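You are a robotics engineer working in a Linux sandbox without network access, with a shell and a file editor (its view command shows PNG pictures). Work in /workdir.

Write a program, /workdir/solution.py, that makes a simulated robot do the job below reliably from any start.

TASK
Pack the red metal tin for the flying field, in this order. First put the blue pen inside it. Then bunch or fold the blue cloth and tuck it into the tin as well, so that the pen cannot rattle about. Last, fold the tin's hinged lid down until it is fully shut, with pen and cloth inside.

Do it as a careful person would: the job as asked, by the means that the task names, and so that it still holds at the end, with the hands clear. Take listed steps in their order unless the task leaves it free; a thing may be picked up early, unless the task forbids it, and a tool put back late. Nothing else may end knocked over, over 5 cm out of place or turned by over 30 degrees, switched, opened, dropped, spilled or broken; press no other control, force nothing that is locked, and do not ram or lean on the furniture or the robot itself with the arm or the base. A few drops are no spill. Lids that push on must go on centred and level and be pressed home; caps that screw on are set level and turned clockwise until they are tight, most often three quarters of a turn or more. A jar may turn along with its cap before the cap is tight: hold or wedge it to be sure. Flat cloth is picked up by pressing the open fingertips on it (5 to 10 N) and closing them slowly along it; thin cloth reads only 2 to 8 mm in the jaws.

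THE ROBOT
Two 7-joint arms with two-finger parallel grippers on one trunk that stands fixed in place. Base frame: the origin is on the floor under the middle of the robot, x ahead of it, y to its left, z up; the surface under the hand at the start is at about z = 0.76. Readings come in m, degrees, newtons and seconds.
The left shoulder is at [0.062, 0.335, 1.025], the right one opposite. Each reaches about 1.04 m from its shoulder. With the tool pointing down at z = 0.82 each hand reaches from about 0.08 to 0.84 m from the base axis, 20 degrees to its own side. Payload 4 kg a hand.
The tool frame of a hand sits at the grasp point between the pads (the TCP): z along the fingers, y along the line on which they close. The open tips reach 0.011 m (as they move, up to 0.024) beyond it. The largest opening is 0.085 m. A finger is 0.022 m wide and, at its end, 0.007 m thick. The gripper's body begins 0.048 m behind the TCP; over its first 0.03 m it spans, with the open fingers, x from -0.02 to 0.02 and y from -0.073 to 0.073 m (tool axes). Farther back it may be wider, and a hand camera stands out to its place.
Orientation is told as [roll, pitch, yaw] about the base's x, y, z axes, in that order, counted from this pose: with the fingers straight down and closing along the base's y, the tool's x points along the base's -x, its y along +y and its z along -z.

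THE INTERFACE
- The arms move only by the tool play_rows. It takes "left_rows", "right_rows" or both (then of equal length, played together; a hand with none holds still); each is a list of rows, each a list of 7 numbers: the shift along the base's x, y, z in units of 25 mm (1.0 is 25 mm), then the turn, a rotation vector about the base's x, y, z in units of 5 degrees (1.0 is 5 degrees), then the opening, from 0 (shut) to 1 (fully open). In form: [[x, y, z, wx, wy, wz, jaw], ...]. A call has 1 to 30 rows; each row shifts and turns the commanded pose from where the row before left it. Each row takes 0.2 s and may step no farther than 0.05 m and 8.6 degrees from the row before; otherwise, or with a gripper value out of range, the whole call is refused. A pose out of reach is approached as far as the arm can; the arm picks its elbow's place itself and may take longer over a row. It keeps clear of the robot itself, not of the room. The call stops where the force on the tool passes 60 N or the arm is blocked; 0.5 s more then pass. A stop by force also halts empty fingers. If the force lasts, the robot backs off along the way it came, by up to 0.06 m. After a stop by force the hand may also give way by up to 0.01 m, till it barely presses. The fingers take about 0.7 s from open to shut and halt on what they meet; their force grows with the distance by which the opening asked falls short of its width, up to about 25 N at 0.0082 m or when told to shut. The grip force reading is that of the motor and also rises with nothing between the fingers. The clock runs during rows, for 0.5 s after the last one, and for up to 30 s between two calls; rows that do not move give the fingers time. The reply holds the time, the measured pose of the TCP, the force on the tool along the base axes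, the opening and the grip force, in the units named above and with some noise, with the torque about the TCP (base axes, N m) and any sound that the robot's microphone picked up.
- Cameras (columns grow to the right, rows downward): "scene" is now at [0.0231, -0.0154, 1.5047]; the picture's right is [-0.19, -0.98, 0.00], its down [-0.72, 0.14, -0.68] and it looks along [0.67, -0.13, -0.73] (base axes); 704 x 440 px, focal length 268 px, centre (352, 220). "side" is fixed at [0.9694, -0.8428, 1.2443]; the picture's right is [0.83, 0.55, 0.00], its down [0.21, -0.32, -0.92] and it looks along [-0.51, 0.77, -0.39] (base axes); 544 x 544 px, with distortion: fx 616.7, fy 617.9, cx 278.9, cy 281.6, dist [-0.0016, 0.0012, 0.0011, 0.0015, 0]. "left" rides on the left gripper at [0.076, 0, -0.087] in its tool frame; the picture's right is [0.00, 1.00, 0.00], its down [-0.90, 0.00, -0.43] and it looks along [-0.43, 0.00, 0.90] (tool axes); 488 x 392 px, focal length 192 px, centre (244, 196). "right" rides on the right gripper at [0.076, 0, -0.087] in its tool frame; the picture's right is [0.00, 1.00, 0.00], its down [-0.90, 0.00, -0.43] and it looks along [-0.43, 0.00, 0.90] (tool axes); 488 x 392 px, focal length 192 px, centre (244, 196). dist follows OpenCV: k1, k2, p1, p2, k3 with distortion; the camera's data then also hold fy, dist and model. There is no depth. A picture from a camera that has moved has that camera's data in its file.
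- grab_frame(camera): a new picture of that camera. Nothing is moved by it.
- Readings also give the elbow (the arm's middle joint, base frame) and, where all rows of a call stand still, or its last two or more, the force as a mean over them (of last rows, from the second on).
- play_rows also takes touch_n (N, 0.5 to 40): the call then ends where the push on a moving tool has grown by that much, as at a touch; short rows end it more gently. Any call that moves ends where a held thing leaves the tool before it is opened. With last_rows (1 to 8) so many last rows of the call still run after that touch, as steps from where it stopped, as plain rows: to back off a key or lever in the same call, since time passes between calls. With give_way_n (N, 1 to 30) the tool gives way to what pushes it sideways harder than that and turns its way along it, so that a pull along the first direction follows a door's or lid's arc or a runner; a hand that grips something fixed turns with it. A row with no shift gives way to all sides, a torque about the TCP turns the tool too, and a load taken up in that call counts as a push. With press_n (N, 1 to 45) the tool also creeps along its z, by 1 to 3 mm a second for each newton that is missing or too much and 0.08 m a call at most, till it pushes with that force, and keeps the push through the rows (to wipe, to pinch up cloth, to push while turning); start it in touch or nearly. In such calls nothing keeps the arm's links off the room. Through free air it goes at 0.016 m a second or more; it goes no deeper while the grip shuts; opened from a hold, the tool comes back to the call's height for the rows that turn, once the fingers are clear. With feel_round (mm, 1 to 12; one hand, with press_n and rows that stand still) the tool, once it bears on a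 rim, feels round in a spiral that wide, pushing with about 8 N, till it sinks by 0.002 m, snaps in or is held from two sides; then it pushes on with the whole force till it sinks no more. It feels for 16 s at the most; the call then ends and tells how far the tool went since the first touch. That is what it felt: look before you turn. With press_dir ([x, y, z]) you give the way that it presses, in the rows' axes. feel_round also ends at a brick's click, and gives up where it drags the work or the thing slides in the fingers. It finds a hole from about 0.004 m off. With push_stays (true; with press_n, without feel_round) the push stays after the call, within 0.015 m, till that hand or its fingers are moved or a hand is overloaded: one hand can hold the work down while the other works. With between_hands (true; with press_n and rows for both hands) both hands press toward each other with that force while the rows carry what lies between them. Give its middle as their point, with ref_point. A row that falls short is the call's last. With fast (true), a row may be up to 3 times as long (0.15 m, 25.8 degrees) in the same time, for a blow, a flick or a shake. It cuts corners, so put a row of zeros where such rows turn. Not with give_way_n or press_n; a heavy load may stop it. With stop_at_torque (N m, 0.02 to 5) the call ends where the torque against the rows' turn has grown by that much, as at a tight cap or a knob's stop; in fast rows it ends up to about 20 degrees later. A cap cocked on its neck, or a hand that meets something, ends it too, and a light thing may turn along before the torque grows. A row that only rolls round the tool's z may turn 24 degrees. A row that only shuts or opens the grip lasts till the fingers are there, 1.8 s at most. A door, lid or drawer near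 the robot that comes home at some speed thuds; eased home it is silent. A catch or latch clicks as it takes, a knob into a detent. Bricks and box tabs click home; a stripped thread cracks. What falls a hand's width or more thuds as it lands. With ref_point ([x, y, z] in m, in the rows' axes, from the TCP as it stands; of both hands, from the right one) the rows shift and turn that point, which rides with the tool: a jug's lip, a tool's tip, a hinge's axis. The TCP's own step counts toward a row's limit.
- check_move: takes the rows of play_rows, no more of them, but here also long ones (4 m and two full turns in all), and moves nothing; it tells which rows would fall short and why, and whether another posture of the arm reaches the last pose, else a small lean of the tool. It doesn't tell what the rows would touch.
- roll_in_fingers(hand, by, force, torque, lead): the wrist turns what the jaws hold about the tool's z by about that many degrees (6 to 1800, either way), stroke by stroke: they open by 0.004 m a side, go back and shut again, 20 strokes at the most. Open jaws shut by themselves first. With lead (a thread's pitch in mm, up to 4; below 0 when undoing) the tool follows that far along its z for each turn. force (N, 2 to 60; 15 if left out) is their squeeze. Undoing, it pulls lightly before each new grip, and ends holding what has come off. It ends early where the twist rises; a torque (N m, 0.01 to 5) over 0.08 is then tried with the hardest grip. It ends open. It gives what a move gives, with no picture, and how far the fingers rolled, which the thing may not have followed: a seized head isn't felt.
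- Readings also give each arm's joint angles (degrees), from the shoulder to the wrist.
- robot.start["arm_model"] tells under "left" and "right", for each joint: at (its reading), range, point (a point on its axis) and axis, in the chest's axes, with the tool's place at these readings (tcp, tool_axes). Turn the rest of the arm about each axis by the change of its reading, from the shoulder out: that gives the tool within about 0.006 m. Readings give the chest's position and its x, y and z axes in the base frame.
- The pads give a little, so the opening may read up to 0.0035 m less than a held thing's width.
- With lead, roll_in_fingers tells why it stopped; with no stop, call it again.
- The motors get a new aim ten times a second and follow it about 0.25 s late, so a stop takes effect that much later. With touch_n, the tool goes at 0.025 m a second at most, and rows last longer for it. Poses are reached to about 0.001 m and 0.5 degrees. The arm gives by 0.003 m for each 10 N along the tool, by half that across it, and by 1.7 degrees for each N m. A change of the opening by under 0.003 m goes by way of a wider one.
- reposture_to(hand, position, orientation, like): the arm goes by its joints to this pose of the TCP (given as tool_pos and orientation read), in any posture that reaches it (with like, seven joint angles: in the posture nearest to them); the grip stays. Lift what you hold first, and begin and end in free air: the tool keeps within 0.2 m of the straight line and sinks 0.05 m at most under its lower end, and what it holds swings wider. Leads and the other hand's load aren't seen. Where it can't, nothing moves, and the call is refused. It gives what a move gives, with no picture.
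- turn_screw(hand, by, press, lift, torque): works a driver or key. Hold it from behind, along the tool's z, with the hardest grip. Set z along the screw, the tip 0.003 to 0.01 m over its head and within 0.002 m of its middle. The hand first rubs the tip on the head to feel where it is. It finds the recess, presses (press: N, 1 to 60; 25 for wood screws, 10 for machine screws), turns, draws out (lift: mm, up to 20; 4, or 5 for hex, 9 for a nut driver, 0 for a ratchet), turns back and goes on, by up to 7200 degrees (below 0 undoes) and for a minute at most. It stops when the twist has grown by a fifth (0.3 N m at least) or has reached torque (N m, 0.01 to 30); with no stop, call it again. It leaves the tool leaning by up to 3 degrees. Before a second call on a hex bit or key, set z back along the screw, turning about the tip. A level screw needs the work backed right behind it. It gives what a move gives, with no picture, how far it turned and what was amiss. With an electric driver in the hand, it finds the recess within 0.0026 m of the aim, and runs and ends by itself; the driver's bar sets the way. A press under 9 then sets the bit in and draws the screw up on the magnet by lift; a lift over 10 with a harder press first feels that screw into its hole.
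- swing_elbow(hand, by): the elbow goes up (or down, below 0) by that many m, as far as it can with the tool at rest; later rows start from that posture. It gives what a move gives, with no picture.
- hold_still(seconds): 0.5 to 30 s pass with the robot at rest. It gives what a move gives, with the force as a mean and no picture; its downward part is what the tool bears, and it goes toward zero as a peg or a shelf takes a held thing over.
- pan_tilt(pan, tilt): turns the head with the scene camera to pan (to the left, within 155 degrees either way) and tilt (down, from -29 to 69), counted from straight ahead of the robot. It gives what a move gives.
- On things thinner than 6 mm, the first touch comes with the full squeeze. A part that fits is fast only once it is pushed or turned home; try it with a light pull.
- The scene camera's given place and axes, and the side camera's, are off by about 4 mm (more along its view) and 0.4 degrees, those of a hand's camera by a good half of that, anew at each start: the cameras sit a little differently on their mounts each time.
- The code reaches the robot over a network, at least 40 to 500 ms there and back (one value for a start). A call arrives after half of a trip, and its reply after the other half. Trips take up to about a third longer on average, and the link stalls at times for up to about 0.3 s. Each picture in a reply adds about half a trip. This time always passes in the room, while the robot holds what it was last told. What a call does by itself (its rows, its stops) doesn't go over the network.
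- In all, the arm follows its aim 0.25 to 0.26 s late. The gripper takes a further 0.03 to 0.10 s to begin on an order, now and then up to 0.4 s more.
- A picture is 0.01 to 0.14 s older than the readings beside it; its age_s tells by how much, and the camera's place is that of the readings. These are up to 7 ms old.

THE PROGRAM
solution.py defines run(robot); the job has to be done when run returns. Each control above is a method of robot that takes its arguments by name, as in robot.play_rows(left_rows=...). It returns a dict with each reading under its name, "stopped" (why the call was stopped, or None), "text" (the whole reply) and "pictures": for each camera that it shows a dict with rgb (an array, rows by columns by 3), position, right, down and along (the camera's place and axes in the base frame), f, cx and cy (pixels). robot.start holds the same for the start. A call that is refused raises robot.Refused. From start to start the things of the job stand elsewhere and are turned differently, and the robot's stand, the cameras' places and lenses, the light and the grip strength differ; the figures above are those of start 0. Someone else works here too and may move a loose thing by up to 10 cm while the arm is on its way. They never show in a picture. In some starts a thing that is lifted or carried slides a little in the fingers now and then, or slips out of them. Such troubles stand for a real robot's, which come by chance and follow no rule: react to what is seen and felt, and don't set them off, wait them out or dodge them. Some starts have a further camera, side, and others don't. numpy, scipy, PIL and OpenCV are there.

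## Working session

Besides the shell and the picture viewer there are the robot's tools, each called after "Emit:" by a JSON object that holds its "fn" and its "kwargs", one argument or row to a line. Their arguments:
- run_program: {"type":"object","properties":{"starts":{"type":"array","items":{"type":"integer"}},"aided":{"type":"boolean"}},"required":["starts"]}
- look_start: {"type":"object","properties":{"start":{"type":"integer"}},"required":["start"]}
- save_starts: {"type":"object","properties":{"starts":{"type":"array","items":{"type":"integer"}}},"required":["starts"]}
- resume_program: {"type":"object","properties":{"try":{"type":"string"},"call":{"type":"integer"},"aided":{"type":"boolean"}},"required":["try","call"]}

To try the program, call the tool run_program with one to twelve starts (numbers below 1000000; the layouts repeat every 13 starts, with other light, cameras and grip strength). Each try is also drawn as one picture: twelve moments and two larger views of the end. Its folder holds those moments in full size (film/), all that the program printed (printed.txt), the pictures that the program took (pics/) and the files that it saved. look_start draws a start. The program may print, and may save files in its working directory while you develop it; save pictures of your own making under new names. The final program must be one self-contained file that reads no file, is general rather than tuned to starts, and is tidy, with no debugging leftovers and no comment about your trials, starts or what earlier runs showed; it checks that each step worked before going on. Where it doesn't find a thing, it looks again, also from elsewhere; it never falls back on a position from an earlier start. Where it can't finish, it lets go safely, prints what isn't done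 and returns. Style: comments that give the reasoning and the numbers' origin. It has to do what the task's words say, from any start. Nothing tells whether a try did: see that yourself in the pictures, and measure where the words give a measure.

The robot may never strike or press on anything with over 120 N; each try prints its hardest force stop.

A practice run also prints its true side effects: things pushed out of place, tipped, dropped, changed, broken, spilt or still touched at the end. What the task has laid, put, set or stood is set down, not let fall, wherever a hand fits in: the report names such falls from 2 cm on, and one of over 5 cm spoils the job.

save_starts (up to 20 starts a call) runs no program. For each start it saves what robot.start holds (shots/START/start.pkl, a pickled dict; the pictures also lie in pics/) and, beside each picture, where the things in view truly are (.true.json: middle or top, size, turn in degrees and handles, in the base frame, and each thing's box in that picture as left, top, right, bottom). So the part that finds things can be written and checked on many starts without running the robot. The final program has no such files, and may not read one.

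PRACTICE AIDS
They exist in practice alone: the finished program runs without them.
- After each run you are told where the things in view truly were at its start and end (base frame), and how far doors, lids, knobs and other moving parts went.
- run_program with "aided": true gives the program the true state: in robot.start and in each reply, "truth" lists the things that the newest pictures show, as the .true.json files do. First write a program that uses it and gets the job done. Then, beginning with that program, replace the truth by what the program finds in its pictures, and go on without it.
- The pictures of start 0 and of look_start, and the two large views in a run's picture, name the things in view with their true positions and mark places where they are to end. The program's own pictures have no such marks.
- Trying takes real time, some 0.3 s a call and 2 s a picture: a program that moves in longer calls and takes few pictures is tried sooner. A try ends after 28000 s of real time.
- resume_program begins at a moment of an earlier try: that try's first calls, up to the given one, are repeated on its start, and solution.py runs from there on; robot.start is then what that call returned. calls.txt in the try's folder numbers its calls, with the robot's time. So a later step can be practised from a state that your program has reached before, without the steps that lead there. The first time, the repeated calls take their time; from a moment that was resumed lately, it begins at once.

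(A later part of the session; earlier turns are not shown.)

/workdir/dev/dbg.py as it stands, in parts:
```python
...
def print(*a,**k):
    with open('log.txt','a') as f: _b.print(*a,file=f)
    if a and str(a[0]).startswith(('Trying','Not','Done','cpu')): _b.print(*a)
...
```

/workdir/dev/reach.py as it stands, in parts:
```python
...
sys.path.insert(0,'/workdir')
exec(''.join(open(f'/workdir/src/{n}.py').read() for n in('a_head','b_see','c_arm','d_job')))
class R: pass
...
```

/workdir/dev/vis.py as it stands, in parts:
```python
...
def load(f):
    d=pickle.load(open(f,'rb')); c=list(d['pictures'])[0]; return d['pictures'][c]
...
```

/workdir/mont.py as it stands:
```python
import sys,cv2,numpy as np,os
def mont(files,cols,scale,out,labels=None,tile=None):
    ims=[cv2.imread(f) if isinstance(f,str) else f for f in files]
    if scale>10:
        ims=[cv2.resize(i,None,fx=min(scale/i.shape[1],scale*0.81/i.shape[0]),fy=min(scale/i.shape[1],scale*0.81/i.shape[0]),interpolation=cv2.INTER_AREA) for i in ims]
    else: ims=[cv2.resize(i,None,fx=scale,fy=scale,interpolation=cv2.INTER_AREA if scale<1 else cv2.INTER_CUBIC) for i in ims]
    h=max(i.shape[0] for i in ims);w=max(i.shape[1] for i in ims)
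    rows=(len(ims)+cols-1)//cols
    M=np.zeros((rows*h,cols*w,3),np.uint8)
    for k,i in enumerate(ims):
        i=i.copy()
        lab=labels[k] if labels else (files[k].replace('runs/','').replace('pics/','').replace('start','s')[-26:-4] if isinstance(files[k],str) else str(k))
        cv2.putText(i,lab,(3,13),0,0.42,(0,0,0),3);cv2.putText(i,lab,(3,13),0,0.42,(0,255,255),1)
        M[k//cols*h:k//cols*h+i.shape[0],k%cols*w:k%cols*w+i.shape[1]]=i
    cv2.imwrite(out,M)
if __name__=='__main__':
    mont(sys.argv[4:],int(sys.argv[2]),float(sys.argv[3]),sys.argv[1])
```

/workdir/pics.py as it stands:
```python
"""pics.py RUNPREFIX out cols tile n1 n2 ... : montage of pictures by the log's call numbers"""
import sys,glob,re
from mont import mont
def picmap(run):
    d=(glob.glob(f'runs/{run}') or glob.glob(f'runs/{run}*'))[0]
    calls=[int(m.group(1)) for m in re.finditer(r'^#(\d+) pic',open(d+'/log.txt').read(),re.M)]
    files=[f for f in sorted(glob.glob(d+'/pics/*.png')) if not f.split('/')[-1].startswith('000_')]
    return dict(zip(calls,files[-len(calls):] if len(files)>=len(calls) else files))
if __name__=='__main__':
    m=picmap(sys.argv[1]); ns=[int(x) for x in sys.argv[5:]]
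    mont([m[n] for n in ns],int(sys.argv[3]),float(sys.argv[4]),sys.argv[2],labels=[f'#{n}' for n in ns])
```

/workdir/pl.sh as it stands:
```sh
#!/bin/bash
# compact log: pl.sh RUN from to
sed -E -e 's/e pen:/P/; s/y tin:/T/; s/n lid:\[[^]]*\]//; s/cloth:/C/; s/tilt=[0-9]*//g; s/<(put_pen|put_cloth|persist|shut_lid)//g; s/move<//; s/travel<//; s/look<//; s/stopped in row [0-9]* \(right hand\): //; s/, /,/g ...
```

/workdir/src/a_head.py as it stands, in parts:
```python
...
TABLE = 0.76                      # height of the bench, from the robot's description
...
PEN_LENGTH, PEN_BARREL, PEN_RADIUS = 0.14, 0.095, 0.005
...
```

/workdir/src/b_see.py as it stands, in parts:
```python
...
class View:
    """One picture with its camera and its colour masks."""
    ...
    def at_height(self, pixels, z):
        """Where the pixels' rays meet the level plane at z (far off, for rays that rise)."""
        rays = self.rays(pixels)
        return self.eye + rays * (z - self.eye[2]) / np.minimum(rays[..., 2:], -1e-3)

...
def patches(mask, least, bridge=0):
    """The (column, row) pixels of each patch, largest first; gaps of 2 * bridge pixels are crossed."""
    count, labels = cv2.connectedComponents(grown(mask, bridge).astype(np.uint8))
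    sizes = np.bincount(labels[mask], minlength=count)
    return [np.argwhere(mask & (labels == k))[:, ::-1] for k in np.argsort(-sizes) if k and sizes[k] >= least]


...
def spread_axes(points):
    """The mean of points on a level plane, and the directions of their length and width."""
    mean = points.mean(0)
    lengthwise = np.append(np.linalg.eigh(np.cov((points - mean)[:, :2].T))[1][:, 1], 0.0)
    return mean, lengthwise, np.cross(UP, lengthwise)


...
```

Emit:
{"fn": "run_program", "kwargs": {
  "starts": [13,15,20,14],
  "aided": true
}}

```text
start 13: the program ran to its end; ended at 143 s after 70 calls; force stops 0; side effects: none; picture: runs/027_start13/film.png
truly, at the start (base frame, m): blue pen middle [0.808, -0.251, 0.765], turned -163.0 degrees; battery tin middle [0.369, -0.062, 0.793], turned -9.0 degrees; lint-free cloth middle [0.402, -0.327, 0.761]; battery tin lid middle [0.379, -0.001, 0.878], turned to 102.0 degrees (shut 0.0, open 102.0); third propeller nut middle [0.578, -0.455, 0.869], turned -90.0 degrees; third motor middle [0.578, -0.455, 0.834], turned to 0.0 degrees (shut 0.0, open 360.0); servo tester mains plug middle [0.685, 0.11, 0.785], turned -90.0 degrees; cell checker middle [0.675, -0.025, 0.77], turned -78.0 degrees; servo tester mains cord middle [0.644, 0.149, 0.77]; bench scale tare button middle [0.566, 0.216, 0.779], slid to -0.0 (shut 0.0, open 0.002); usb supply plug middle [0.63, -0.14, 0.783], turned -90.0 degrees; servo tester knob middle [0.78, 0.122, 0.786], turned to 90.0 degrees (shut 0.0, open 180.0); yellow battery power plug middle [0.717, -0.491, 0.825], turned -6.0 degrees; drone power socket middle [0.715, -0.512, 0.828], turned -6.0 degrees; servo tester switch middle [0.775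, 0.165, 0.791], turned to -22.0 degrees (shut -22.0, open 22.0); fireproof charging mat middle [0.775, -0.005, 0.762], turned -90.0 degrees
truly, at the end (base frame, m): blue pen middle [0.375, -0.046, 0.768], turned 173.0 degrees; battery tin middle [0.369, -0.062, 0.793], turned -9.0 degrees; lint-free cloth middle [0.402, -0.327, 0.761]; battery tin lid middle [0.379, -0.001, 0.878], turned to 102.0 degrees (shut 0.0, open 102.0); usb supply plug middle [0.63, -0.14, 0.783], turned -90.0 degrees
truly, parts that move: battery tin lid turns from 0 (shut) to 102 (open) degrees: 102 at the start, 102 to 102 on the way, 102 at the end; third motor turns from 0 (shut) to 360 (open) degrees: 0 at the start, 0 to 0 on the way, 0 at the end; bench scale tare button slides from 0 (shut) to 2 (open) mm: -0 at the start, -0 to -0 on the way, -0 at the end; servo tester knob turns from 0 (shut) to 180 (open) degrees: 90 at the start, 90 to 90 on the way, 90 at the end; servo tester switch turns from -22 (shut) to 22 (open) degrees: -22 at the start, -22 to -22 on the way, -22 at the end; notebook cover turns from 0 (shut) to 180 (open) degrees: -0 at the start, -0 to -0 on the way, -0 at the end; top drawer unit drawer slides from 0 (shut) to 455 (open) mm: 0 at the start, 0 to 0 on the way, 0 at the end
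dropped from 0.065
Trying again: dropped.
Done: the pen and the cloth are in the tin, and its lid is shut.
cpu 4.632312993999999

start 15: the program ran to its end; ended at 120 s after 59 calls; force stops 0; side effects: none; picture: runs/027_start15/film.png
truly, at the start (base frame, m): blue pen middle [0.808, -0.251, 0.765], turned -163.0 degrees; battery tin middle [0.452, 0.035, 0.793], turned 163.0 degrees; lint-free cloth middle [0.402, -0.327, 0.761]; battery tin lid middle [0.434, -0.024, 0.878], turned to 102.0 degrees (shut 0.0, open 102.0); third propeller nut middle [0.578, -0.455, 0.869], turned -90.0 degrees; third motor middle [0.578, -0.455, 0.834], turned to 0.0 degrees (shut 0.0, open 360.0); bench scale tare button middle [0.566, 0.216, 0.779], slid to -0.0 (shut 0.0, open 0.002); servo tester mains cord middle [0.644, 0.149, 0.77]; servo tester mains plug middle [0.685, 0.11, 0.785], turned -90.0 degrees; bench scale middle [0.645, 0.265, 0.769], turned -90.0 degrees; usb supply plug middle [0.63, -0.14, 0.783], turned -90.0 degrees; yellow battery power plug middle [0.717, -0.491, 0.825], turned -6.0 degrees; red battery lead middle [0.74, -0.43, 0.809]; black battery lead middle [0.734, -0.431, 0.803]; drone power socket middle [0.715, -0.512, 0.828], turned -6.0 degrees; cell checker middle [0.675, -0.025, 0.77], turned -78.0 degrees
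truly, at the end (base frame, m): blue pen middle [0.486, 0.084, 0.765], turned 160.0 degrees; battery tin middle [0.452, 0.035, 0.793], turned 163.0 degrees; lint-free cloth middle [0.402, -0.327, 0.761]; battery tin lid middle [0.434, -0.024, 0.878], turned to 102.0 degrees (shut 0.0, open 102.0); usb supply plug middle [0.63, -0.14, 0.783], turned -90.0 degrees; cell checker middle [0.675, -0.025, 0.77], turned -78.0 degrees; servo tester mains plug middle [0.685, 0.11, 0.785], turned -90.0 degrees; third propeller nut middle [0.578, -0.455, 0.869], turned -90.0 degrees
truly, parts that move: battery tin lid turns from 0 (shut) to 102 (open) degrees: 102 at the start, 102 to 102 on the way, 102 at the end; third motor turns from 0 (shut) to 360 (open) degrees: 0 at the start, 0 to 0 on the way, 0 at the end; bench scale tare button slides from 0 (shut) to 2 (open) mm: -0 at the start, -0 to -0 on the way, -0 at the end; servo tester knob turns from 0 (shut) to 180 (open) degrees: 90 at the start, 90 to 90 on the way, 90 at the end; servo tester switch turns from -22 (shut) to 22 (open) degrees: -22 at the start, -22 to -22 on the way, -22 at the end; notebook cover turns from 0 (shut) to 180 (open) degrees: -0 at the start, -0 to -0 on the way, -0 at the end; top drawer unit drawer slides from 0 (shut) to 455 (open) mm: 0 at the start, 0 to 0 on the way, 0 at the end; fourth motor turns from 0 (shut) to 360 (open) degrees: 0 at the start, 0 to 0 on the way, 0 at the end
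Trying again: the hand fell short of its goal.
Not done: getting the pen into the tin, the cloth into the tin, the lid shut (the pen was not found).
cpu 3.805388972

start 20: the program ran to its end; ended at 125 s after 62 calls; force stops 0; side effects: none; picture: runs/027_start20/film.png
truly, at the start (base frame, m): blue pen middle [0.809, -0.351, 0.765], turned -163.0 degrees; battery tin middle [0.503, -0.16, 0.793], turned 49.0 degrees; lint-free cloth middle [0.402, -0.427, 0.761]; battery tin lid middle [0.456, -0.119, 0.878], turned to 102.0 degrees (shut 0.0, open 102.0); servo tester mains plug middle [0.685, 0.01, 0.785], turned -90.0 degrees; third propeller nut middle [0.578, -0.555, 0.869], turned -90.0 degrees; bench scale tare button middle [0.566, 0.116, 0.779], slid to -0.0 (shut 0.0, open 0.002); servo tester mains cord middle [0.644, 0.049, 0.77]; third motor middle [0.578, -0.555, 0.834], turned to 0.0 degrees (shut 0.0, open 360.0); cell checker middle [0.675, -0.125, 0.77], turned -78.0 degrees; usb supply plug middle [0.63, -0.24, 0.783], turned -90.0 degrees; bench scale middle [0.645, 0.165, 0.769], turned -90.0 degrees; servo tester knob middle [0.78, 0.022, 0.786], turned to 90.0 degrees (shut 0.0, open 180.0); servo tester switch middle [0.775, 0.065, 0.791], turned to -22.0 degrees (shut -22.0, open 22.0); servo tester middle [0.78, 0.022, 0.771], turned -90.0 degrees; fireproof charging mat middle [0.775, -0.105, 0.762], turned -90.0 degrees
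truly, at the end (base frame, m): blue pen middle [0.584, -0.089, 0.765], turned 137.0 degrees; battery tin middle [0.503, -0.16, 0.793], turned 49.0 degrees; lint-free cloth middle [0.402, -0.427, 0.761]; battery tin lid middle [0.456, -0.119, 0.878], turned to 102.0 degrees (shut 0.0, open 102.0); usb supply plug middle [0.63, -0.24, 0.783], turned -90.0 degrees; servo tester mains plug middle [0.685, 0.01, 0.785], turned -90.0 degrees; cell checker middle [0.675, -0.125, 0.77], turned -78.0 degrees; bench scale tare button middle [0.566, 0.116, 0.779], slid to -0.0 (shut 0.0, open 0.002); servo tester mains cord middle [0.644, 0.049, 0.77]
truly, parts that move: battery tin lid turns from 0 (shut) to 102 (open) degrees: 102 at the start, 102 to 102 on the way, 102 at the end; bench scale tare button slides from 0 (shut) to 2 (open) mm: -0 at the start, -0 to -0 on the way, -0 at the end; third motor turns from 0 (shut) to 360 (open) degrees: 0 at the start, 0 to 0 on the way, 0 at the end; servo tester knob turns from 0 (shut) to 180 (open) degrees: 90 at the start, 90 to 90 on the way, 90 at the end; servo tester switch turns from -22 (shut) to 22 (open) degrees: -22 at the start, -22 to -22 on the way, -22 at the end; notebook cover turns from 0 (shut) to 180 (open) degrees: -0 at the start, -0 to -0 on the way, -0 at the end
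Trying again: the hand fell short of its goal.
Not done: getting the pen into the tin, the cloth into the tin, the lid shut (the pen was not found).
cpu 3.7363975409999997

start 14: the program ran to its end; ended at 165 s after 69 calls; force stops 0; side effects: none; picture: runs/027_start14/film.png
truly, at the start (base frame, m): blue pen middle [0.809, -0.251, 0.765], turned -163.0 degrees; battery tin middle [0.332, -0.087, 0.793], turned 91.0 degrees; lint-free cloth middle [0.402, -0.327, 0.761]; battery tin lid middle [0.27, -0.088, 0.878], turned to 102.0 degrees (shut 0.0, open 102.0); third propeller nut middle [0.578, -0.455, 0.869], turned -90.0 degrees; third motor middle [0.578, -0.455, 0.834], turned to 0.0 degrees (shut 0.0, open 360.0); bench scale tare button middle [0.566, 0.216, 0.779], slid to -0.0 (shut 0.0, open 0.002); servo tester mains plug middle [0.685, 0.11, 0.785], turned -90.0 degrees; servo tester mains cord middle [0.644, 0.149, 0.77]; usb supply plug middle [0.63, -0.14, 0.783], turned -90.0 degrees; cell checker middle [0.675, -0.025, 0.77], turned -78.0 degrees
truly, at the end (base frame, m): blue pen middle [0.38, 0.017, 0.765], turned -85.0 degrees; battery tin middle [0.332, -0.087, 0.793], turned 91.0 degrees; lint-free cloth middle [0.402, -0.327, 0.761]; battery tin lid middle [0.27, -0.088, 0.878], turned to 102.0 degrees (shut 0.0, open 102.0)
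truly, parts that move: battery tin lid turns from 0 (shut) to 102 (open) degrees: 102 at the start, 102 to 102 on the way, 102 at the end; third motor turns from 0 (shut) to 360 (open) degrees: 0 at the start, 0 to 0 on the way, 0 at the end; bench scale tare button slides from 0 (shut) to 2 (open) mm: -0 at the start, -0 to -0 on the way, -0 at the end; notebook cover turns from 0 (shut) to 180 (open) degrees: -0 at the start, -0 to -0 on the way, -0 at the end; second motor turns from 0 (shut) to 360 (open) degrees: 0 at the start, 0 to 0 on the way, 0 at the end; servo tester knob turns from 0 (shut) to 180 (open) degrees: 90 at the start, 90 to 90 on the way, 90 at the end; top drawer unit drawer slides from 0 (shut) to 455 (open) mm: 0 at the start, 0 to 0 on the way, 0 at the end; fourth motor turns from 0 (shut) to 360 (open) degrees: 0 at the start, 0 to 0 on the way, 0 at the end
dropped from 0.065
Trying again: dropped.
Not done: getting the pen into the tin, the cloth into the tin, the lid shut (the pen was not found).
cpu 4.6262907
```

```bash
cd /workdir; for s in 13 14 15 20; do echo "== $s"; ./pl.sh 027_start$s | grep -vE "withdraw" | sed -E 's/ C[-0-9, ]* top[0-9]*//; s/T\[[^]]*\] yaw=[-0-9.]* now=[0-9.]*//' | awk '/_hover/{f=1} f' | cut -c1-170 | head -48; done
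```

```text
== 13
#28 t65.9 _hover<lower_pen r [0.3803,-0.1731,0.9365] [-24,0,171] F [-0.3,0.1,-0.2] g 0.0103 33 
#29 t68.8 _hover<lower_pen r [0.3883,-0.1328,0.8455] [-24,0,171] F [-0.3,0.0,-0.6] g 0.0103 33 
#30 t70.0 set_opening<_hover<lower_pen r [0.3882,-0.1329,0.8457] [-24,0,171] F [-0.2,0.1,-0.2] g 0.0204 0 
#31 t71.5 _hover<lower_pen r [0.3818,-0.1737,0.9383] [-24,0,171] F [0.3,0.4,0.1] g 0.0204 0 
#32 t72.8 set_opening<_hover<lower_pen r [0.3818,-0.1736,0.9382] [-24,0,171] F [-0.5,0.0,0.1] g 0.0001 24 
Trying again: dropped.
#33 t75.4 take_view<watch_tin<hover_over_tin r [0.3646,-0.0886,0.9873] [-12,0,171] F [-0.4,-0.2,0.3] g 0.0001 24 
#34 take_view<watch_tin<hover_over_tin<_hover P[0.407,-0.129,0.765] yaw=172.0 
 => refit_tin Tin(0.3686,-0.0615,-9.9,101.5) match 0.97
 => pens [Pen(mid [ 0.4068 -0.1284 0.7675],171.4,0.96)]
 => pen_shows_in_tin False
#35 t78.8 look_down<find_pen r [0.2688,-0.1743,0.9882] [0,15,-153] F [-0.6,-0.5,-0.8] g 0.0001 24 
#36 look_down<find_pen P[0.407,-0.129,0.765] yaw=172.0 
 => pens [Pen(mid [ 0.4068 -0.1285 0.765 ],171.7,0.99)]
#37 t81.6 look_down<find_pen r [0.318,-0.2134,0.9871] [0,15,-153] F [-0.3,1.1,0.7] g 0.0001 25 
#38 look_down<find_pen P[0.407,-0.129,0.765] yaw=172.0 
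 => pens [Pen(mid [ 0.4074 -0.1288 0.765 ],171.7,0.98)]
 => pens [Pen(mid [ 0.4074 -0.1288 0.765 ],171.7,0.98)]
 => find_pen Pen(mid [ 0.4074 -0.1288 0.765 ],171.7,0.98)
#39 look P[0.407,-0.129,0.765] yaw=172.0 
 => pens [Pen(mid [ 0.4073 -0.1293 0.7675],171.5,0.97)]
 => pen_shows_in_tin False
 => way_out_for_pen [ 0.027 -0.06 0.005][ 0.1187 -0.0174 -0. ][ 0.0302 0.2057 -0.9781]
#40 t87.0 draw_pen_out r [0.3837,-0.1375,0.8107] [0,12,-98] F [0.7,0.3,0.1] g 0.0001 24 
#41 t89.4 feel<draw_pen_out r [0.3853,-0.1328,0.7936] [0,12,-98] F [0.5,-0.1,0.3] g 0.0001 23 TOUCH 
#42 t96.0 wipe<draw_pen_out r [0.4991,-0.151,0.7926] [0,12,-98] F [-0.6,-0.8,2.2] g 0.0001 23 
#43 t96.8 wipe<draw_pen_out r [0.5032,-0.1517,0.7925] [0,12,-98] F [-0.3,-0.3,1.0] g 0.0001 23 
#45 t103.0 look_down<find_pen r [0.2724,-0.1379,0.9888] [0,15,-147] F [0.7,0.4,-1.1] g 0.0001 24 
#46 look_down<find_pen P[0.501,-0.139,0.765] yaw=172.0 
 => pens [Pen(mid [ 0.5009 -0.1388 0.765 ],171.5,0.99)]
#47 t106.5 look_down<find_pen r [0.4207,-0.2332,0.9881] [0,15,-147] F [0.4,-0.7,-0.2] g 0.0001 24 
#48 look_down<find_pen P[0.501,-0.139,0.765] yaw=172.0 
 => pens [Pen(mid [ 0.5001 -0.1393 0.765 ],171.5,0.98)]
 => pens [Pen(mid [ 0.5001 -0.1393 0.765 ],171.5,0.98)]
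 => find_pen Pen(mid [ 0.5001 -0.1393 0.765 ],171.5,0.98)
#49 look P[0.501,-0.139,0.765] yaw=172.0 
 => pens [Pen(mid [ 0.4998 -0.1398 0.7675],171.4,0.98)]
 => pen_shows_in_tin False
#50 t110.4 pick_pen r [0.4978,-0.1401,0.893] [0,0,172] F [0.2,-0.1,-0.2] g 0.0258 0 
#51 pick_pen P[0.501,-0.139,0.765] yaw=172.0 
 => pens [Pen(mid [ 0.4994 -0.1393 0.765 ],171.4,0.96)]
#52 t112.2 pick_pen r [0.497,-0.1396,0.8278] [0,0,172] F [-0.5,0.2,-0.3] g 0.0258 0 
#53 pick_pen P[0.501,-0.139,0.765] yaw=172.0 
 => pens [Pen(mid [ 0.4992 -0.1393 0.765 ],172.1,0.96)]
#54 t113.7 pick_pen r [0.4954,-0.1391,0.8034] [0,0,172] F [-0.8,0.5,0.3] g 0.0258 0 
#55 t116.0 feel<pick_pen r [0.4958,-0.1388,0.7839] [0,0,172] F [0.0,-1.0,0.2] g 0.0258 0 TOUCH 
#56 t117.1 pick_pen r [0.4959,-0.1388,0.7852] [0,0,172] F [0.2,-0.5,-0.3] g 0.0258 0 
#57 t118.4 set_opening<pick_pen r [0.4959,-0.1389,0.7851] [0,0,172] F [0.9,0.7,0.0] g 0.0102 33 
== 14
#24 t62.5 _hover<lower_pen r [0.4406,-0.086,0.9379] [-24,0,-89] F [0.6,-0.5,-0.8] g 0.0106 24 
#25 t65.5 _hover<lower_pen r [0.4015,-0.0859,0.8442] [-24,0,-89] F [-0.3,-0.2,-0.4] g 0.0106 24 
#26 t66.8 set_opening<_hover<lower_pen r [0.4016,-0.086,0.8444] [-24,0,-89] F [-0.2,0.3,-0.7] g 0.0204 0 
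#27 t68.3 _hover<lower_pen r [0.4435,-0.0835,0.9375] [-24,0,-89] F [-0.1,-0.5,-0.3] g 0.0204 0 
#28 t69.7 set_opening<_hover<lower_pen r [0.4435,-0.0835,0.9373] [-24,0,-89] F [-0.2,0.6,0.1] g 0.0001 17 
Trying again: dropped.
#29 t72.4 take_view<watch_tin<hover_over_tin r [0.3585,-0.0891,0.9863] [-12,0,-89] F [0.1,0.2,0.3] g 0.0001 17 
#30 take_view<watch_tin<hover_over_tin<_hover P[0.387,-0.064,0.765] yaw=-90.0 
 => refit_tin Tin(0.3307,-0.0877,89.7,102.0) match 0.96
 => pens [Pen(mid [ 0.387 -0.0636 0.7675],-89.6,0.89)]
 => pen_shows_in_tin False
#31 t76.5 look_down<find_pen r [0.3303,-0.1005,0.9878] [0,15,-147] F [0.4,-0.6,-0.1] g 0.0001 17 
#32 look_down<find_pen P[0.387,-0.064,0.765] yaw=-90.0 
 => pens [Pen(mid [ 0.3872 -0.0643 0.765 ],-89.5,0.93)]
#33 t79.6 look_down<find_pen r [0.3298,-0.183,0.9887] [0,15,-146] F [0.1,-0.3,-1.0] g 0.0001 17 
#34 look_down<find_pen P[0.387,-0.064,0.765] yaw=-90.0 
 => pens [Pen(mid [ 0.387 -0.0637 0.765 ],-89.5,0.95)]
 => pens [Pen(mid [ 0.387 -0.0637 0.765 ],-89.5,0.95)]
 => find_pen Pen(mid [ 0.387 -0.0637 0.765 ],-89.5,0.95)
#35 look P[0.387,-0.064,0.765] yaw=-90.0 
 => pens [Pen(mid [ 0.3868 -0.0634 0.7675],-89.4,0.92)]
 => pen_shows_in_tin False
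 => way_out_for_pen [ 0.002 -0.056 0.005][-0.0013 0.14 0. ][-0.2079 -0.0019 -0.9781]
#36 t84.8 draw_pen_out r [0.4022,-0.086,0.8096] [0,-12,-179] F [-0.6,0.0,0.0] g 0.0001 17 
#37 t87.5 feel<draw_pen_out r [0.3984,-0.0863,0.7926] [0,-12,-179] F [0.2,-0.2,0.9] g 0.0001 14 TOUCH 
#38 t94.2 wipe<draw_pen_out r [0.3989,0.0346,0.7901] [0,-12,-179] F [0.1,-0.1,1.5] g 0.0001 18 
#39 t96.0 wipe<draw_pen_out r [0.3983,0.0547,0.7883] [0,-12,-179] F [-0.4,0.6,0.6] g 0.0001 17 
#41 t102.5 look_down<find_pen r [0.2772,-0.1084,0.9879] [0,15,-142] F [-1.1,0.9,0.2] g 0.0001 18 
#42 look_down<find_pen P[0.38,0.017,0.765] yaw=-85.0 
 => pens []
#43 t105.8 look_around<candidates<find_pen r [0.3803,-0.2034,1.1212] [0,0,180] F [0.1,0.8,-0.3] g 0.0001 17 
#44 look_around<candidates<find_pen P[0.38,0.017,0.765] yaw=-85.0 
 => pens [Pen(mid [0.3796 0.0171 0.765 ],-83.9,0.94)]
#45 t109.3 look_down<find_pen r [0.2741,-0.0407,0.9878] [0,15,-134] F [0.9,-0.2,0.3] g 0.0001 17 
#46 look_down<find_pen P[0.38,0.017,0.765] yaw=-85.0 
 => pens []
#47 t114.2 look_around<candidates<find_pen r [0.5783,-0.2778,1.0597] [0,15,-180] F [0.3,0.3,-0.2] g 0.0001 17 
#48 look_around<candidates<find_pen P[0.38,0.017,0.765] yaw=-85.0 
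 => pens []
#49 t118.7 look_around<candidates<find_pen r [0.4023,0.0537,1.0888] [0,0,180] F [0.3,1.1,0.1] g 0.0001 18 
#50 look_around<candidates<find_pen P[0.38,0.017,0.765] yaw=-85.0 
 => pens [Pen(mid [0.3809 0.0158 0.765 ],-84.2,0.92)]
#51 t122.2 look_down<find_pen r [0.2745,-0.0444,0.9877] [0,15,-134] F [-0.3,-0.1,-0.4] g 0.0001 17 
#52 look_down<find_pen P[0.38,0.017,0.765] yaw=-85.0 
 => pens []
#53 t127.2 look_around<candidates<find_pen r [0.3767,-0.501,1.0916] [0,0,-180] F [-0.4,-0.1,-1.1] g 0.0001 18 
#54 look_around<candidates<find_pen P[0.38,0.017,0.765] yaw=-85.0 
 => pens [Pen(mid [ 0.3842 -0.0402 0.765 ],94.7,0.32)]
== 15
#28 t64.5 _hover<lower_pen r [0.4518,0.0936,0.9407] [20,0,163] F [0.0,-1.2,-0.2] g 0.0104 30 
#29 t67.3 _hover<lower_pen r [0.474,0.0991,0.8466] [20,0,163] F [-0.3,0.8,-0.8] g 0.0104 30 
#30 t68.5 set_opening<_hover<lower_pen r [0.4739,0.0992,0.8467] [20,0,163] F [0.3,0.1,-0.4] g 0.0206 0 
#31 t70.5 _hover<lower_pen r [0.4785,0.121,0.9112] [20,0,163] F [-0.8,0.8,0.1] g 0.0206 0 
Trying again: the hand fell short of its goal.
#33 t74.0 take_view<watch_tin<hover_over_tin r [0.4597,0.0637,0.9845] [12,0,163] F [0.8,-0.2,0.0] g 0.0206 0 
#34 take_view<watch_tin<hover_over_tin<_hover P[0.486,0.084,0.765] yaw=160.0 
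 => refit_tin Tin(0.4524,0.0336,163.7,101.0) match 0.96
 => pens [Pen(mid [0.4865 0.0841 0.7675],160.6,0.96)]
 => pen_shows_in_tin False
#35 t77.9 look_down<find_pen r [0.3728,0.0822,0.9877] [0,15,-133] F [0.0,1.1,-0.2] g 0.0206 0 
#36 look_down<find_pen P[0.486,0.084,0.765] yaw=160.0 
 => pens [Pen(mid [0.487 0.0846 0.765 ],160.6,0.98)]
#37 t80.8 look_down<find_pen r [0.4327,-0.0151,0.9877] [0,15,-133] F [0.3,-0.1,-0.3] g 0.0206 0 
#38 look_down<find_pen P[0.486,0.084,0.765] yaw=160.0 
 => pens [Pen(mid [0.4731 0.0928 0.765 ],161.7,0.21)]
#39 t83.9 look_around<candidates<find_pen r [0.3773,-0.1968,1.1191] [0,0,180] F [-0.6,0.3,0.2] g 0.0206 0 
#40 look_around<candidates<find_pen P[0.486,0.084,0.765] yaw=160.0 
 => pens []
#41 t87.0 look_around<candidates<find_pen r [0.5817,-0.2817,1.0594] [0,15,180] F [-0.2,0.4,0.9] g 0.0206 0 
#42 look_around<candidates<find_pen P[0.486,0.084,0.765] yaw=160.0 
 => pens []
#43 t91.0 look_around<candidates<find_pen r [0.4002,0.0474,1.0913] [0,0,180] F [-0.1,0.6,0.6] g 0.0206 0 
#44 look_around<candidates<find_pen P[0.486,0.084,0.765] yaw=160.0 
 => pens [Pen(mid [0.4869 0.0842 0.765 ],160.7,0.94)]
#45 t94.1 look_down<find_pen r [0.361,0.0516,0.9881] [0,15,-134] F [-0.1,-0.5,0.0] g 0.0206 0 
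#46 look_down<find_pen P[0.486,0.084,0.765] yaw=160.0 
 => pens [Pen(mid [0.4875 0.0842 0.765 ],160.3,0.97)]
#47 t96.8 look_down<find_pen r [0.4347,-0.018,0.987] [0,15,-134] F [0.3,0.2,0.6] g 0.0206 0 
#48 look_down<find_pen P[0.486,0.084,0.765] yaw=160.0 
 => pens []
#49 t101.5 look_around<candidates<find_pen r [0.3809,-0.4996,1.0904] [0,0,180] F [0.1,0.8,0.1] g 0.0206 0 
#50 look_around<candidates<find_pen P[0.486,0.084,0.765] yaw=160.0 
 => pens []
#51 t104.4 look_around<candidates<find_pen r [0.5595,-0.4991,1.0601] [0,15,180] F [0.2,0.7,0.1] g 0.0206 0 
#52 look_around<candidates<find_pen P[0.486,0.084,0.765] yaw=160.0 
 => pens []
#53 t109.3 look_around<candidates<find_pen r [0.5189,-0.0504,1.0604] [0,20,-160] F [0.4,0.6,-0.2] g 0.0206 0 
#54 look_around<candidates<find_pen P[0.486,0.084,0.765] yaw=160.0 
 => pens []
#55 t113.1 look_around<candidates<find_pen r [0.4806,-0.3498,1.1212] [0,0,-90] F [-0.3,0.1,-0.2] g 0.0206 0 
#56 look_around<candidates<find_pen P[0.486,0.084,0.765] yaw=160.0 
 => pens []
#57 t118.8 look_around<candidates<find_pen r [0.4802,-0.098,1.1216] [0,0,120] F [0.6,-0.9,0.5] g 0.0206 0 
#58 look_around<candidates<find_pen P[0.486,0.084,0.765] yaw=160.0 
 => pens []
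Not done: getting the pen into the tin,the cloth into the tin,the lid shut (the pen was not found).
#59 t120.1 clear_hands r [0.4802,-0.0981,1.1216] [0,0,120] F [-1.5,0.2,-0.2] g 0.0265 0 
== 20
#28 t64.1 _hover<lower_pen r [0.5714,-0.0618,0.9398] [20,0,139] F [0.2,-0.3,-0.2] g 0.0105 38 
#29 t67.0 _hover<lower_pen r [0.5824,-0.0652,0.8466] [20,0,139] F [-0.4,0.0,0.0] g 0.0105 39 
#30 t68.2 set_opening<_hover<lower_pen r [0.5825,-0.0652,0.8468] [20,0,139] F [0.5,-0.3,0.1] g 0.0198 0 
#31 t69.8 _hover<lower_pen r [0.5982,-0.0456,0.9225] [20,0,139] F [0.7,-0.9,0.2] g 0.0198 0 
Trying again: the hand fell short of its goal.
#32 t74.6 take_view<watch_tin<hover_over_tin r [0.5253,-0.178,0.9879] [-12,0,-131] F [-1.1,0.1,-0.3] g 0.0198 0 
#33 take_view<watch_tin<hover_over_tin<_hover P[0.584,-0.089,0.765] yaw=137.0 
 => refit_tin Tin(0.5019,-0.1577,49.3,99.5) match 0.95
 => pens [Pen(mid [ 0.5839 -0.089 0.7675],137.9,0.95)]
 => pen_shows_in_tin False
#34 t77.5 look_down<find_pen r [0.4868,-0.05,0.9896] [0,15,-152] F [-0.5,-0.9,-0.3] g 0.0198 0 
#35 look_down<find_pen P[0.584,-0.089,0.765] yaw=137.0 
 => pens [Pen(mid [ 0.584 -0.0883 0.765 ],138.3,0.98)]
#36 t80.6 look_down<find_pen r [0.5037,-0.166,0.9901] [0,15,-152] F [-0.7,0.8,0.2] g 0.0198 0 
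#37 look_down<find_pen P[0.584,-0.089,0.765] yaw=137.0 
 => pens []
#38 t83.6 look_around<candidates<find_pen r [0.3809,-0.2008,1.1214] [0,0,180] F [-0.4,0.5,-1.0] g 0.0198 0 
#39 look_around<candidates<find_pen P[0.584,-0.089,0.765] yaw=137.0 
 => pens []
#40 t86.8 look_around<candidates<find_pen r [0.5813,-0.2805,1.0613] [0,15,-180] F [0.4,0.2,0.1] g 0.0198 0 
#41 look_around<candidates<find_pen P[0.584,-0.089,0.765] yaw=137.0 
 => pens []
#42 t91.0 look_around<candidates<find_pen r [0.4001,0.0514,1.0891] [0,0,-180] F [-0.4,-0.4,-0.1] g 0.0198 0 
#43 look_around<candidates<find_pen P[0.584,-0.089,0.765] yaw=137.0 
 => pens [Pen(mid [ 0.5836 -0.0891 0.765 ],138.3,0.99)]
#44 t93.9 look_down<find_pen r [0.4549,-0.0766,0.9886] [0,15,-153] F [0.1,0.4,0.1] g 0.0198 0 
#45 look_down<find_pen P[0.584,-0.089,0.765] yaw=137.0 
 => pens [Pen(mid [ 0.5851 -0.0895 0.765 ],137.7,0.93)]
#46 t96.7 look_down<find_pen r [0.5033,-0.1648,0.9891] [0,15,-152] F [-0.2,-0.1,0.6] g 0.0198 0 
#47 look_down<find_pen P[0.584,-0.089,0.765] yaw=137.0 
 => pens []
#48 t100.7 look_around<candidates<find_pen r [0.3808,-0.4982,1.0918] [0,0,180] F [0.0,0.2,-0.6] g 0.0198 0 
#49 look_around<candidates<find_pen P[0.584,-0.089,0.765] yaw=137.0 
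 => pens []
#50 t103.8 look_around<candidates<find_pen r [0.5612,-0.4994,1.0605] [0,15,-180] F [0.2,0.0,-0.1] g 0.0198 0 
#51 look_around<candidates<find_pen P[0.584,-0.089,0.765] yaw=137.0 
 => pens []
#52 t108.8 look_around<candidates<find_pen r [0.521,-0.0492,1.0606] [0,20,-160] F [-0.5,-0.3,0.0] g 0.0198 0 
#53 look_around<candidates<find_pen P[0.584,-0.089,0.765] yaw=137.0 
 => pens [Pen(mid [ 0.5854 -0.0895 0.765 ],138.6,0.93)]
#54 t111.6 look_down<find_pen r [0.4552,-0.0757,0.9898] [0,15,-153] F [0.8,-0.6,-1.0] g 0.0198 0 
#55 look_down<find_pen P[0.584,-0.089,0.765] yaw=137.0 
 => pens [Pen(mid [ 0.5855 -0.0894 0.765 ],137.8,0.92)]
#56 t114.5 look_down<find_pen r [0.503,-0.1663,0.9892] [0,15,-153] F [0.1,0.1,-0.1] g 0.0198 0 
#57 look_down<find_pen P[0.584,-0.089,0.765] yaw=137.0 
 => pens []
#58 t118.1 look_around<candidates<find_pen r [0.4796,-0.35,1.1219] [0,0,-90] F [-0.2,0.3,0.2] g 0.0198 0 
#59 look_around<candidates<find_pen P[0.584,-0.089,0.765] yaw=137.0 
```

```bash
cd /workdir && cat mp.py; python3 mp.py v/m1.png 3 400 027_start14:42 027_start15:38 027_start20:37; ls runs/027_start14/pics | head -5
```

```text
"""mp.py out cols tile run:call[:crop] ..."""
import sys
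from pics import picmap
from mont import mont
fs=[];ls=[]
for a in sys.argv[4:]:
    r,n=a.split(':'); m=picmap(r)
    for k in n.split(','): fs.append(m[int(k)]); ls.append(r+'#'+k)
mont(fs,int(sys.argv[2]),float(sys.argv[3]),sys.argv[1],labels=ls)
000_left.json
000_left.png
000_right.json
000_right.png
000_scene.json
```

View /workdir/v/m1.png

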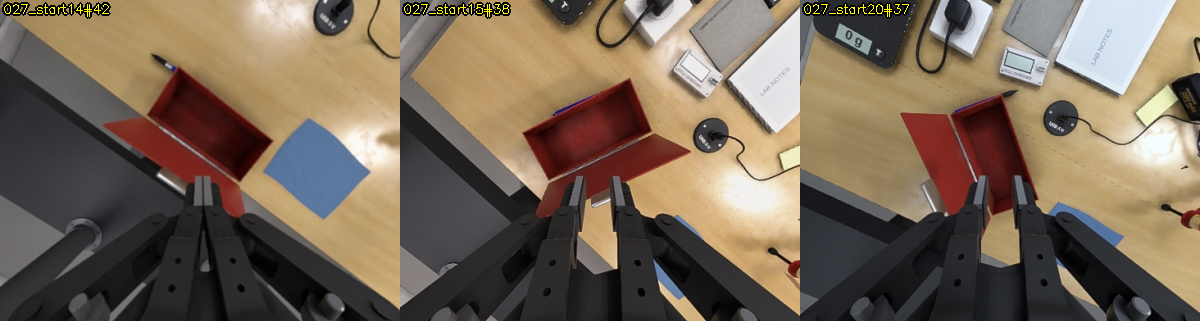

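```bash
cd /workdir && cat pics.py | head -30; cat > dev/penlen.py <<'EOF'
import sys,re,glob,json,os
sys.path.insert(0,'/workdir')
exec(''.join(open(f'/workdir/src/{n}.py').read() for n in('a_head','b_see')))
from pics import picmap
from PIL import Image
out=[]
for d in sorted(glob.glob('/workdir/runs/0*_start*')):
    if not os.path.exists(d+'/log.txt'): continue
    r=os.path.basename(d); gap=0.0
    try: m=picmap(r)
    except Exception as e: continue
    row=[]
    for l in open(d+'/log.txt'):
        g=re.search(r' g ([0-9.]+) ',l)
        if g: gap=float(g.group(1))
        k=re.match(r'#(\d+) pic right look<look_down<find_pen',l)
        if k and int(k.group(1)) in m:
            f=m[int(k.group(1))]; j=json.load(open(f[:-4]+'.json')); j['rgb']=np.array(Image.open(f).convert('RGB'))
            try: v=View(j,gap)
            except KeyError: print(j.keys()); raise
            best=None
            for px in patches(v.pen&~v.fingers,12,bridge=2):
                P=v.at_height(px,TABLE+PEN_RADIUS); mean,lw,cw=spread_axes(P)
                L=np.ptp((P-mean)@lw); W=np.std((P-mean)@cw)*12**.5
                if 0.05<L<0.15 and W<0.22*L: best=(round(L*1000),round(W*1000)); break
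            if best: row.append('%d/%d'%best)
    if row: print(r,*row[:8])
EOF
python3 dev/penlen.py
```

```text
"""pics.py RUNPREFIX out cols tile n1 n2 ... : montage of pictures by the log's call numbers"""
import sys,glob,re
from mont import mont
def picmap(run):
    d=(glob.glob(f'runs/{run}') or glob.glob(f'runs/{run}*'))[0]
    calls=[int(m.group(1)) for m in re.finditer(r'^#(\d+) pic',open(d+'/log.txt').read(),re.M)]
    files=[f for f in sorted(glob.glob(d+'/pics/*.png')) if not f.split('/')[-1].startswith('000_')]
    return dict(zip(calls,files[-len(calls):] if len(files)>=len(calls) else files))
if __name__=='__main__':
    m=picmap(sys.argv[1]); ns=[int(x) for x in sys.argv[5:]]
    mont([m[n] for n in ns],int(sys.argv[3]),float(sys.argv[4]),sys.argv[2],labels=[f'#{n}' for n in ns])
016_start0 93/10 93/9
016_start4 91/9 91/9
016_start5 88/9 88/8
016_start6 91/10 91/10
016_start7 91/9 90/9
016_start8 90/9 91/9
023_start2 92/9 92/9
023_start5 88/9 89/9
023_start7 91/9 91/9
023_start8 91/9 91/9
025_start13 90/9 90/9 91/9 91/10 89/9 91/10 90/9 91/10
025_start14 90/9 89/8 90/9 92/9
025_start15 91/10 91/9 91/10 90/10 90/9 89/9
025_start16 91/9 91/9
025_start17 91/9 90/9 65/11 91/10 91/10
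025_start19 91/10 92/10 92/10 92/10
025_start22 90/8 90/9 90/10 94/10
025_start24 92/9 91/9 92/9 92/10
026_start13 90/9 91/9 90/10 91/10
027_start13 91/9 90/9 92/10 90/10 92/9 91/10
027_start14 90/9 90/8 87/8 89/8
027_start15 91/10 91/10 91/9 55/4 90/9
027_start20 91/9 90/9 90/10 87/8 86/8
```

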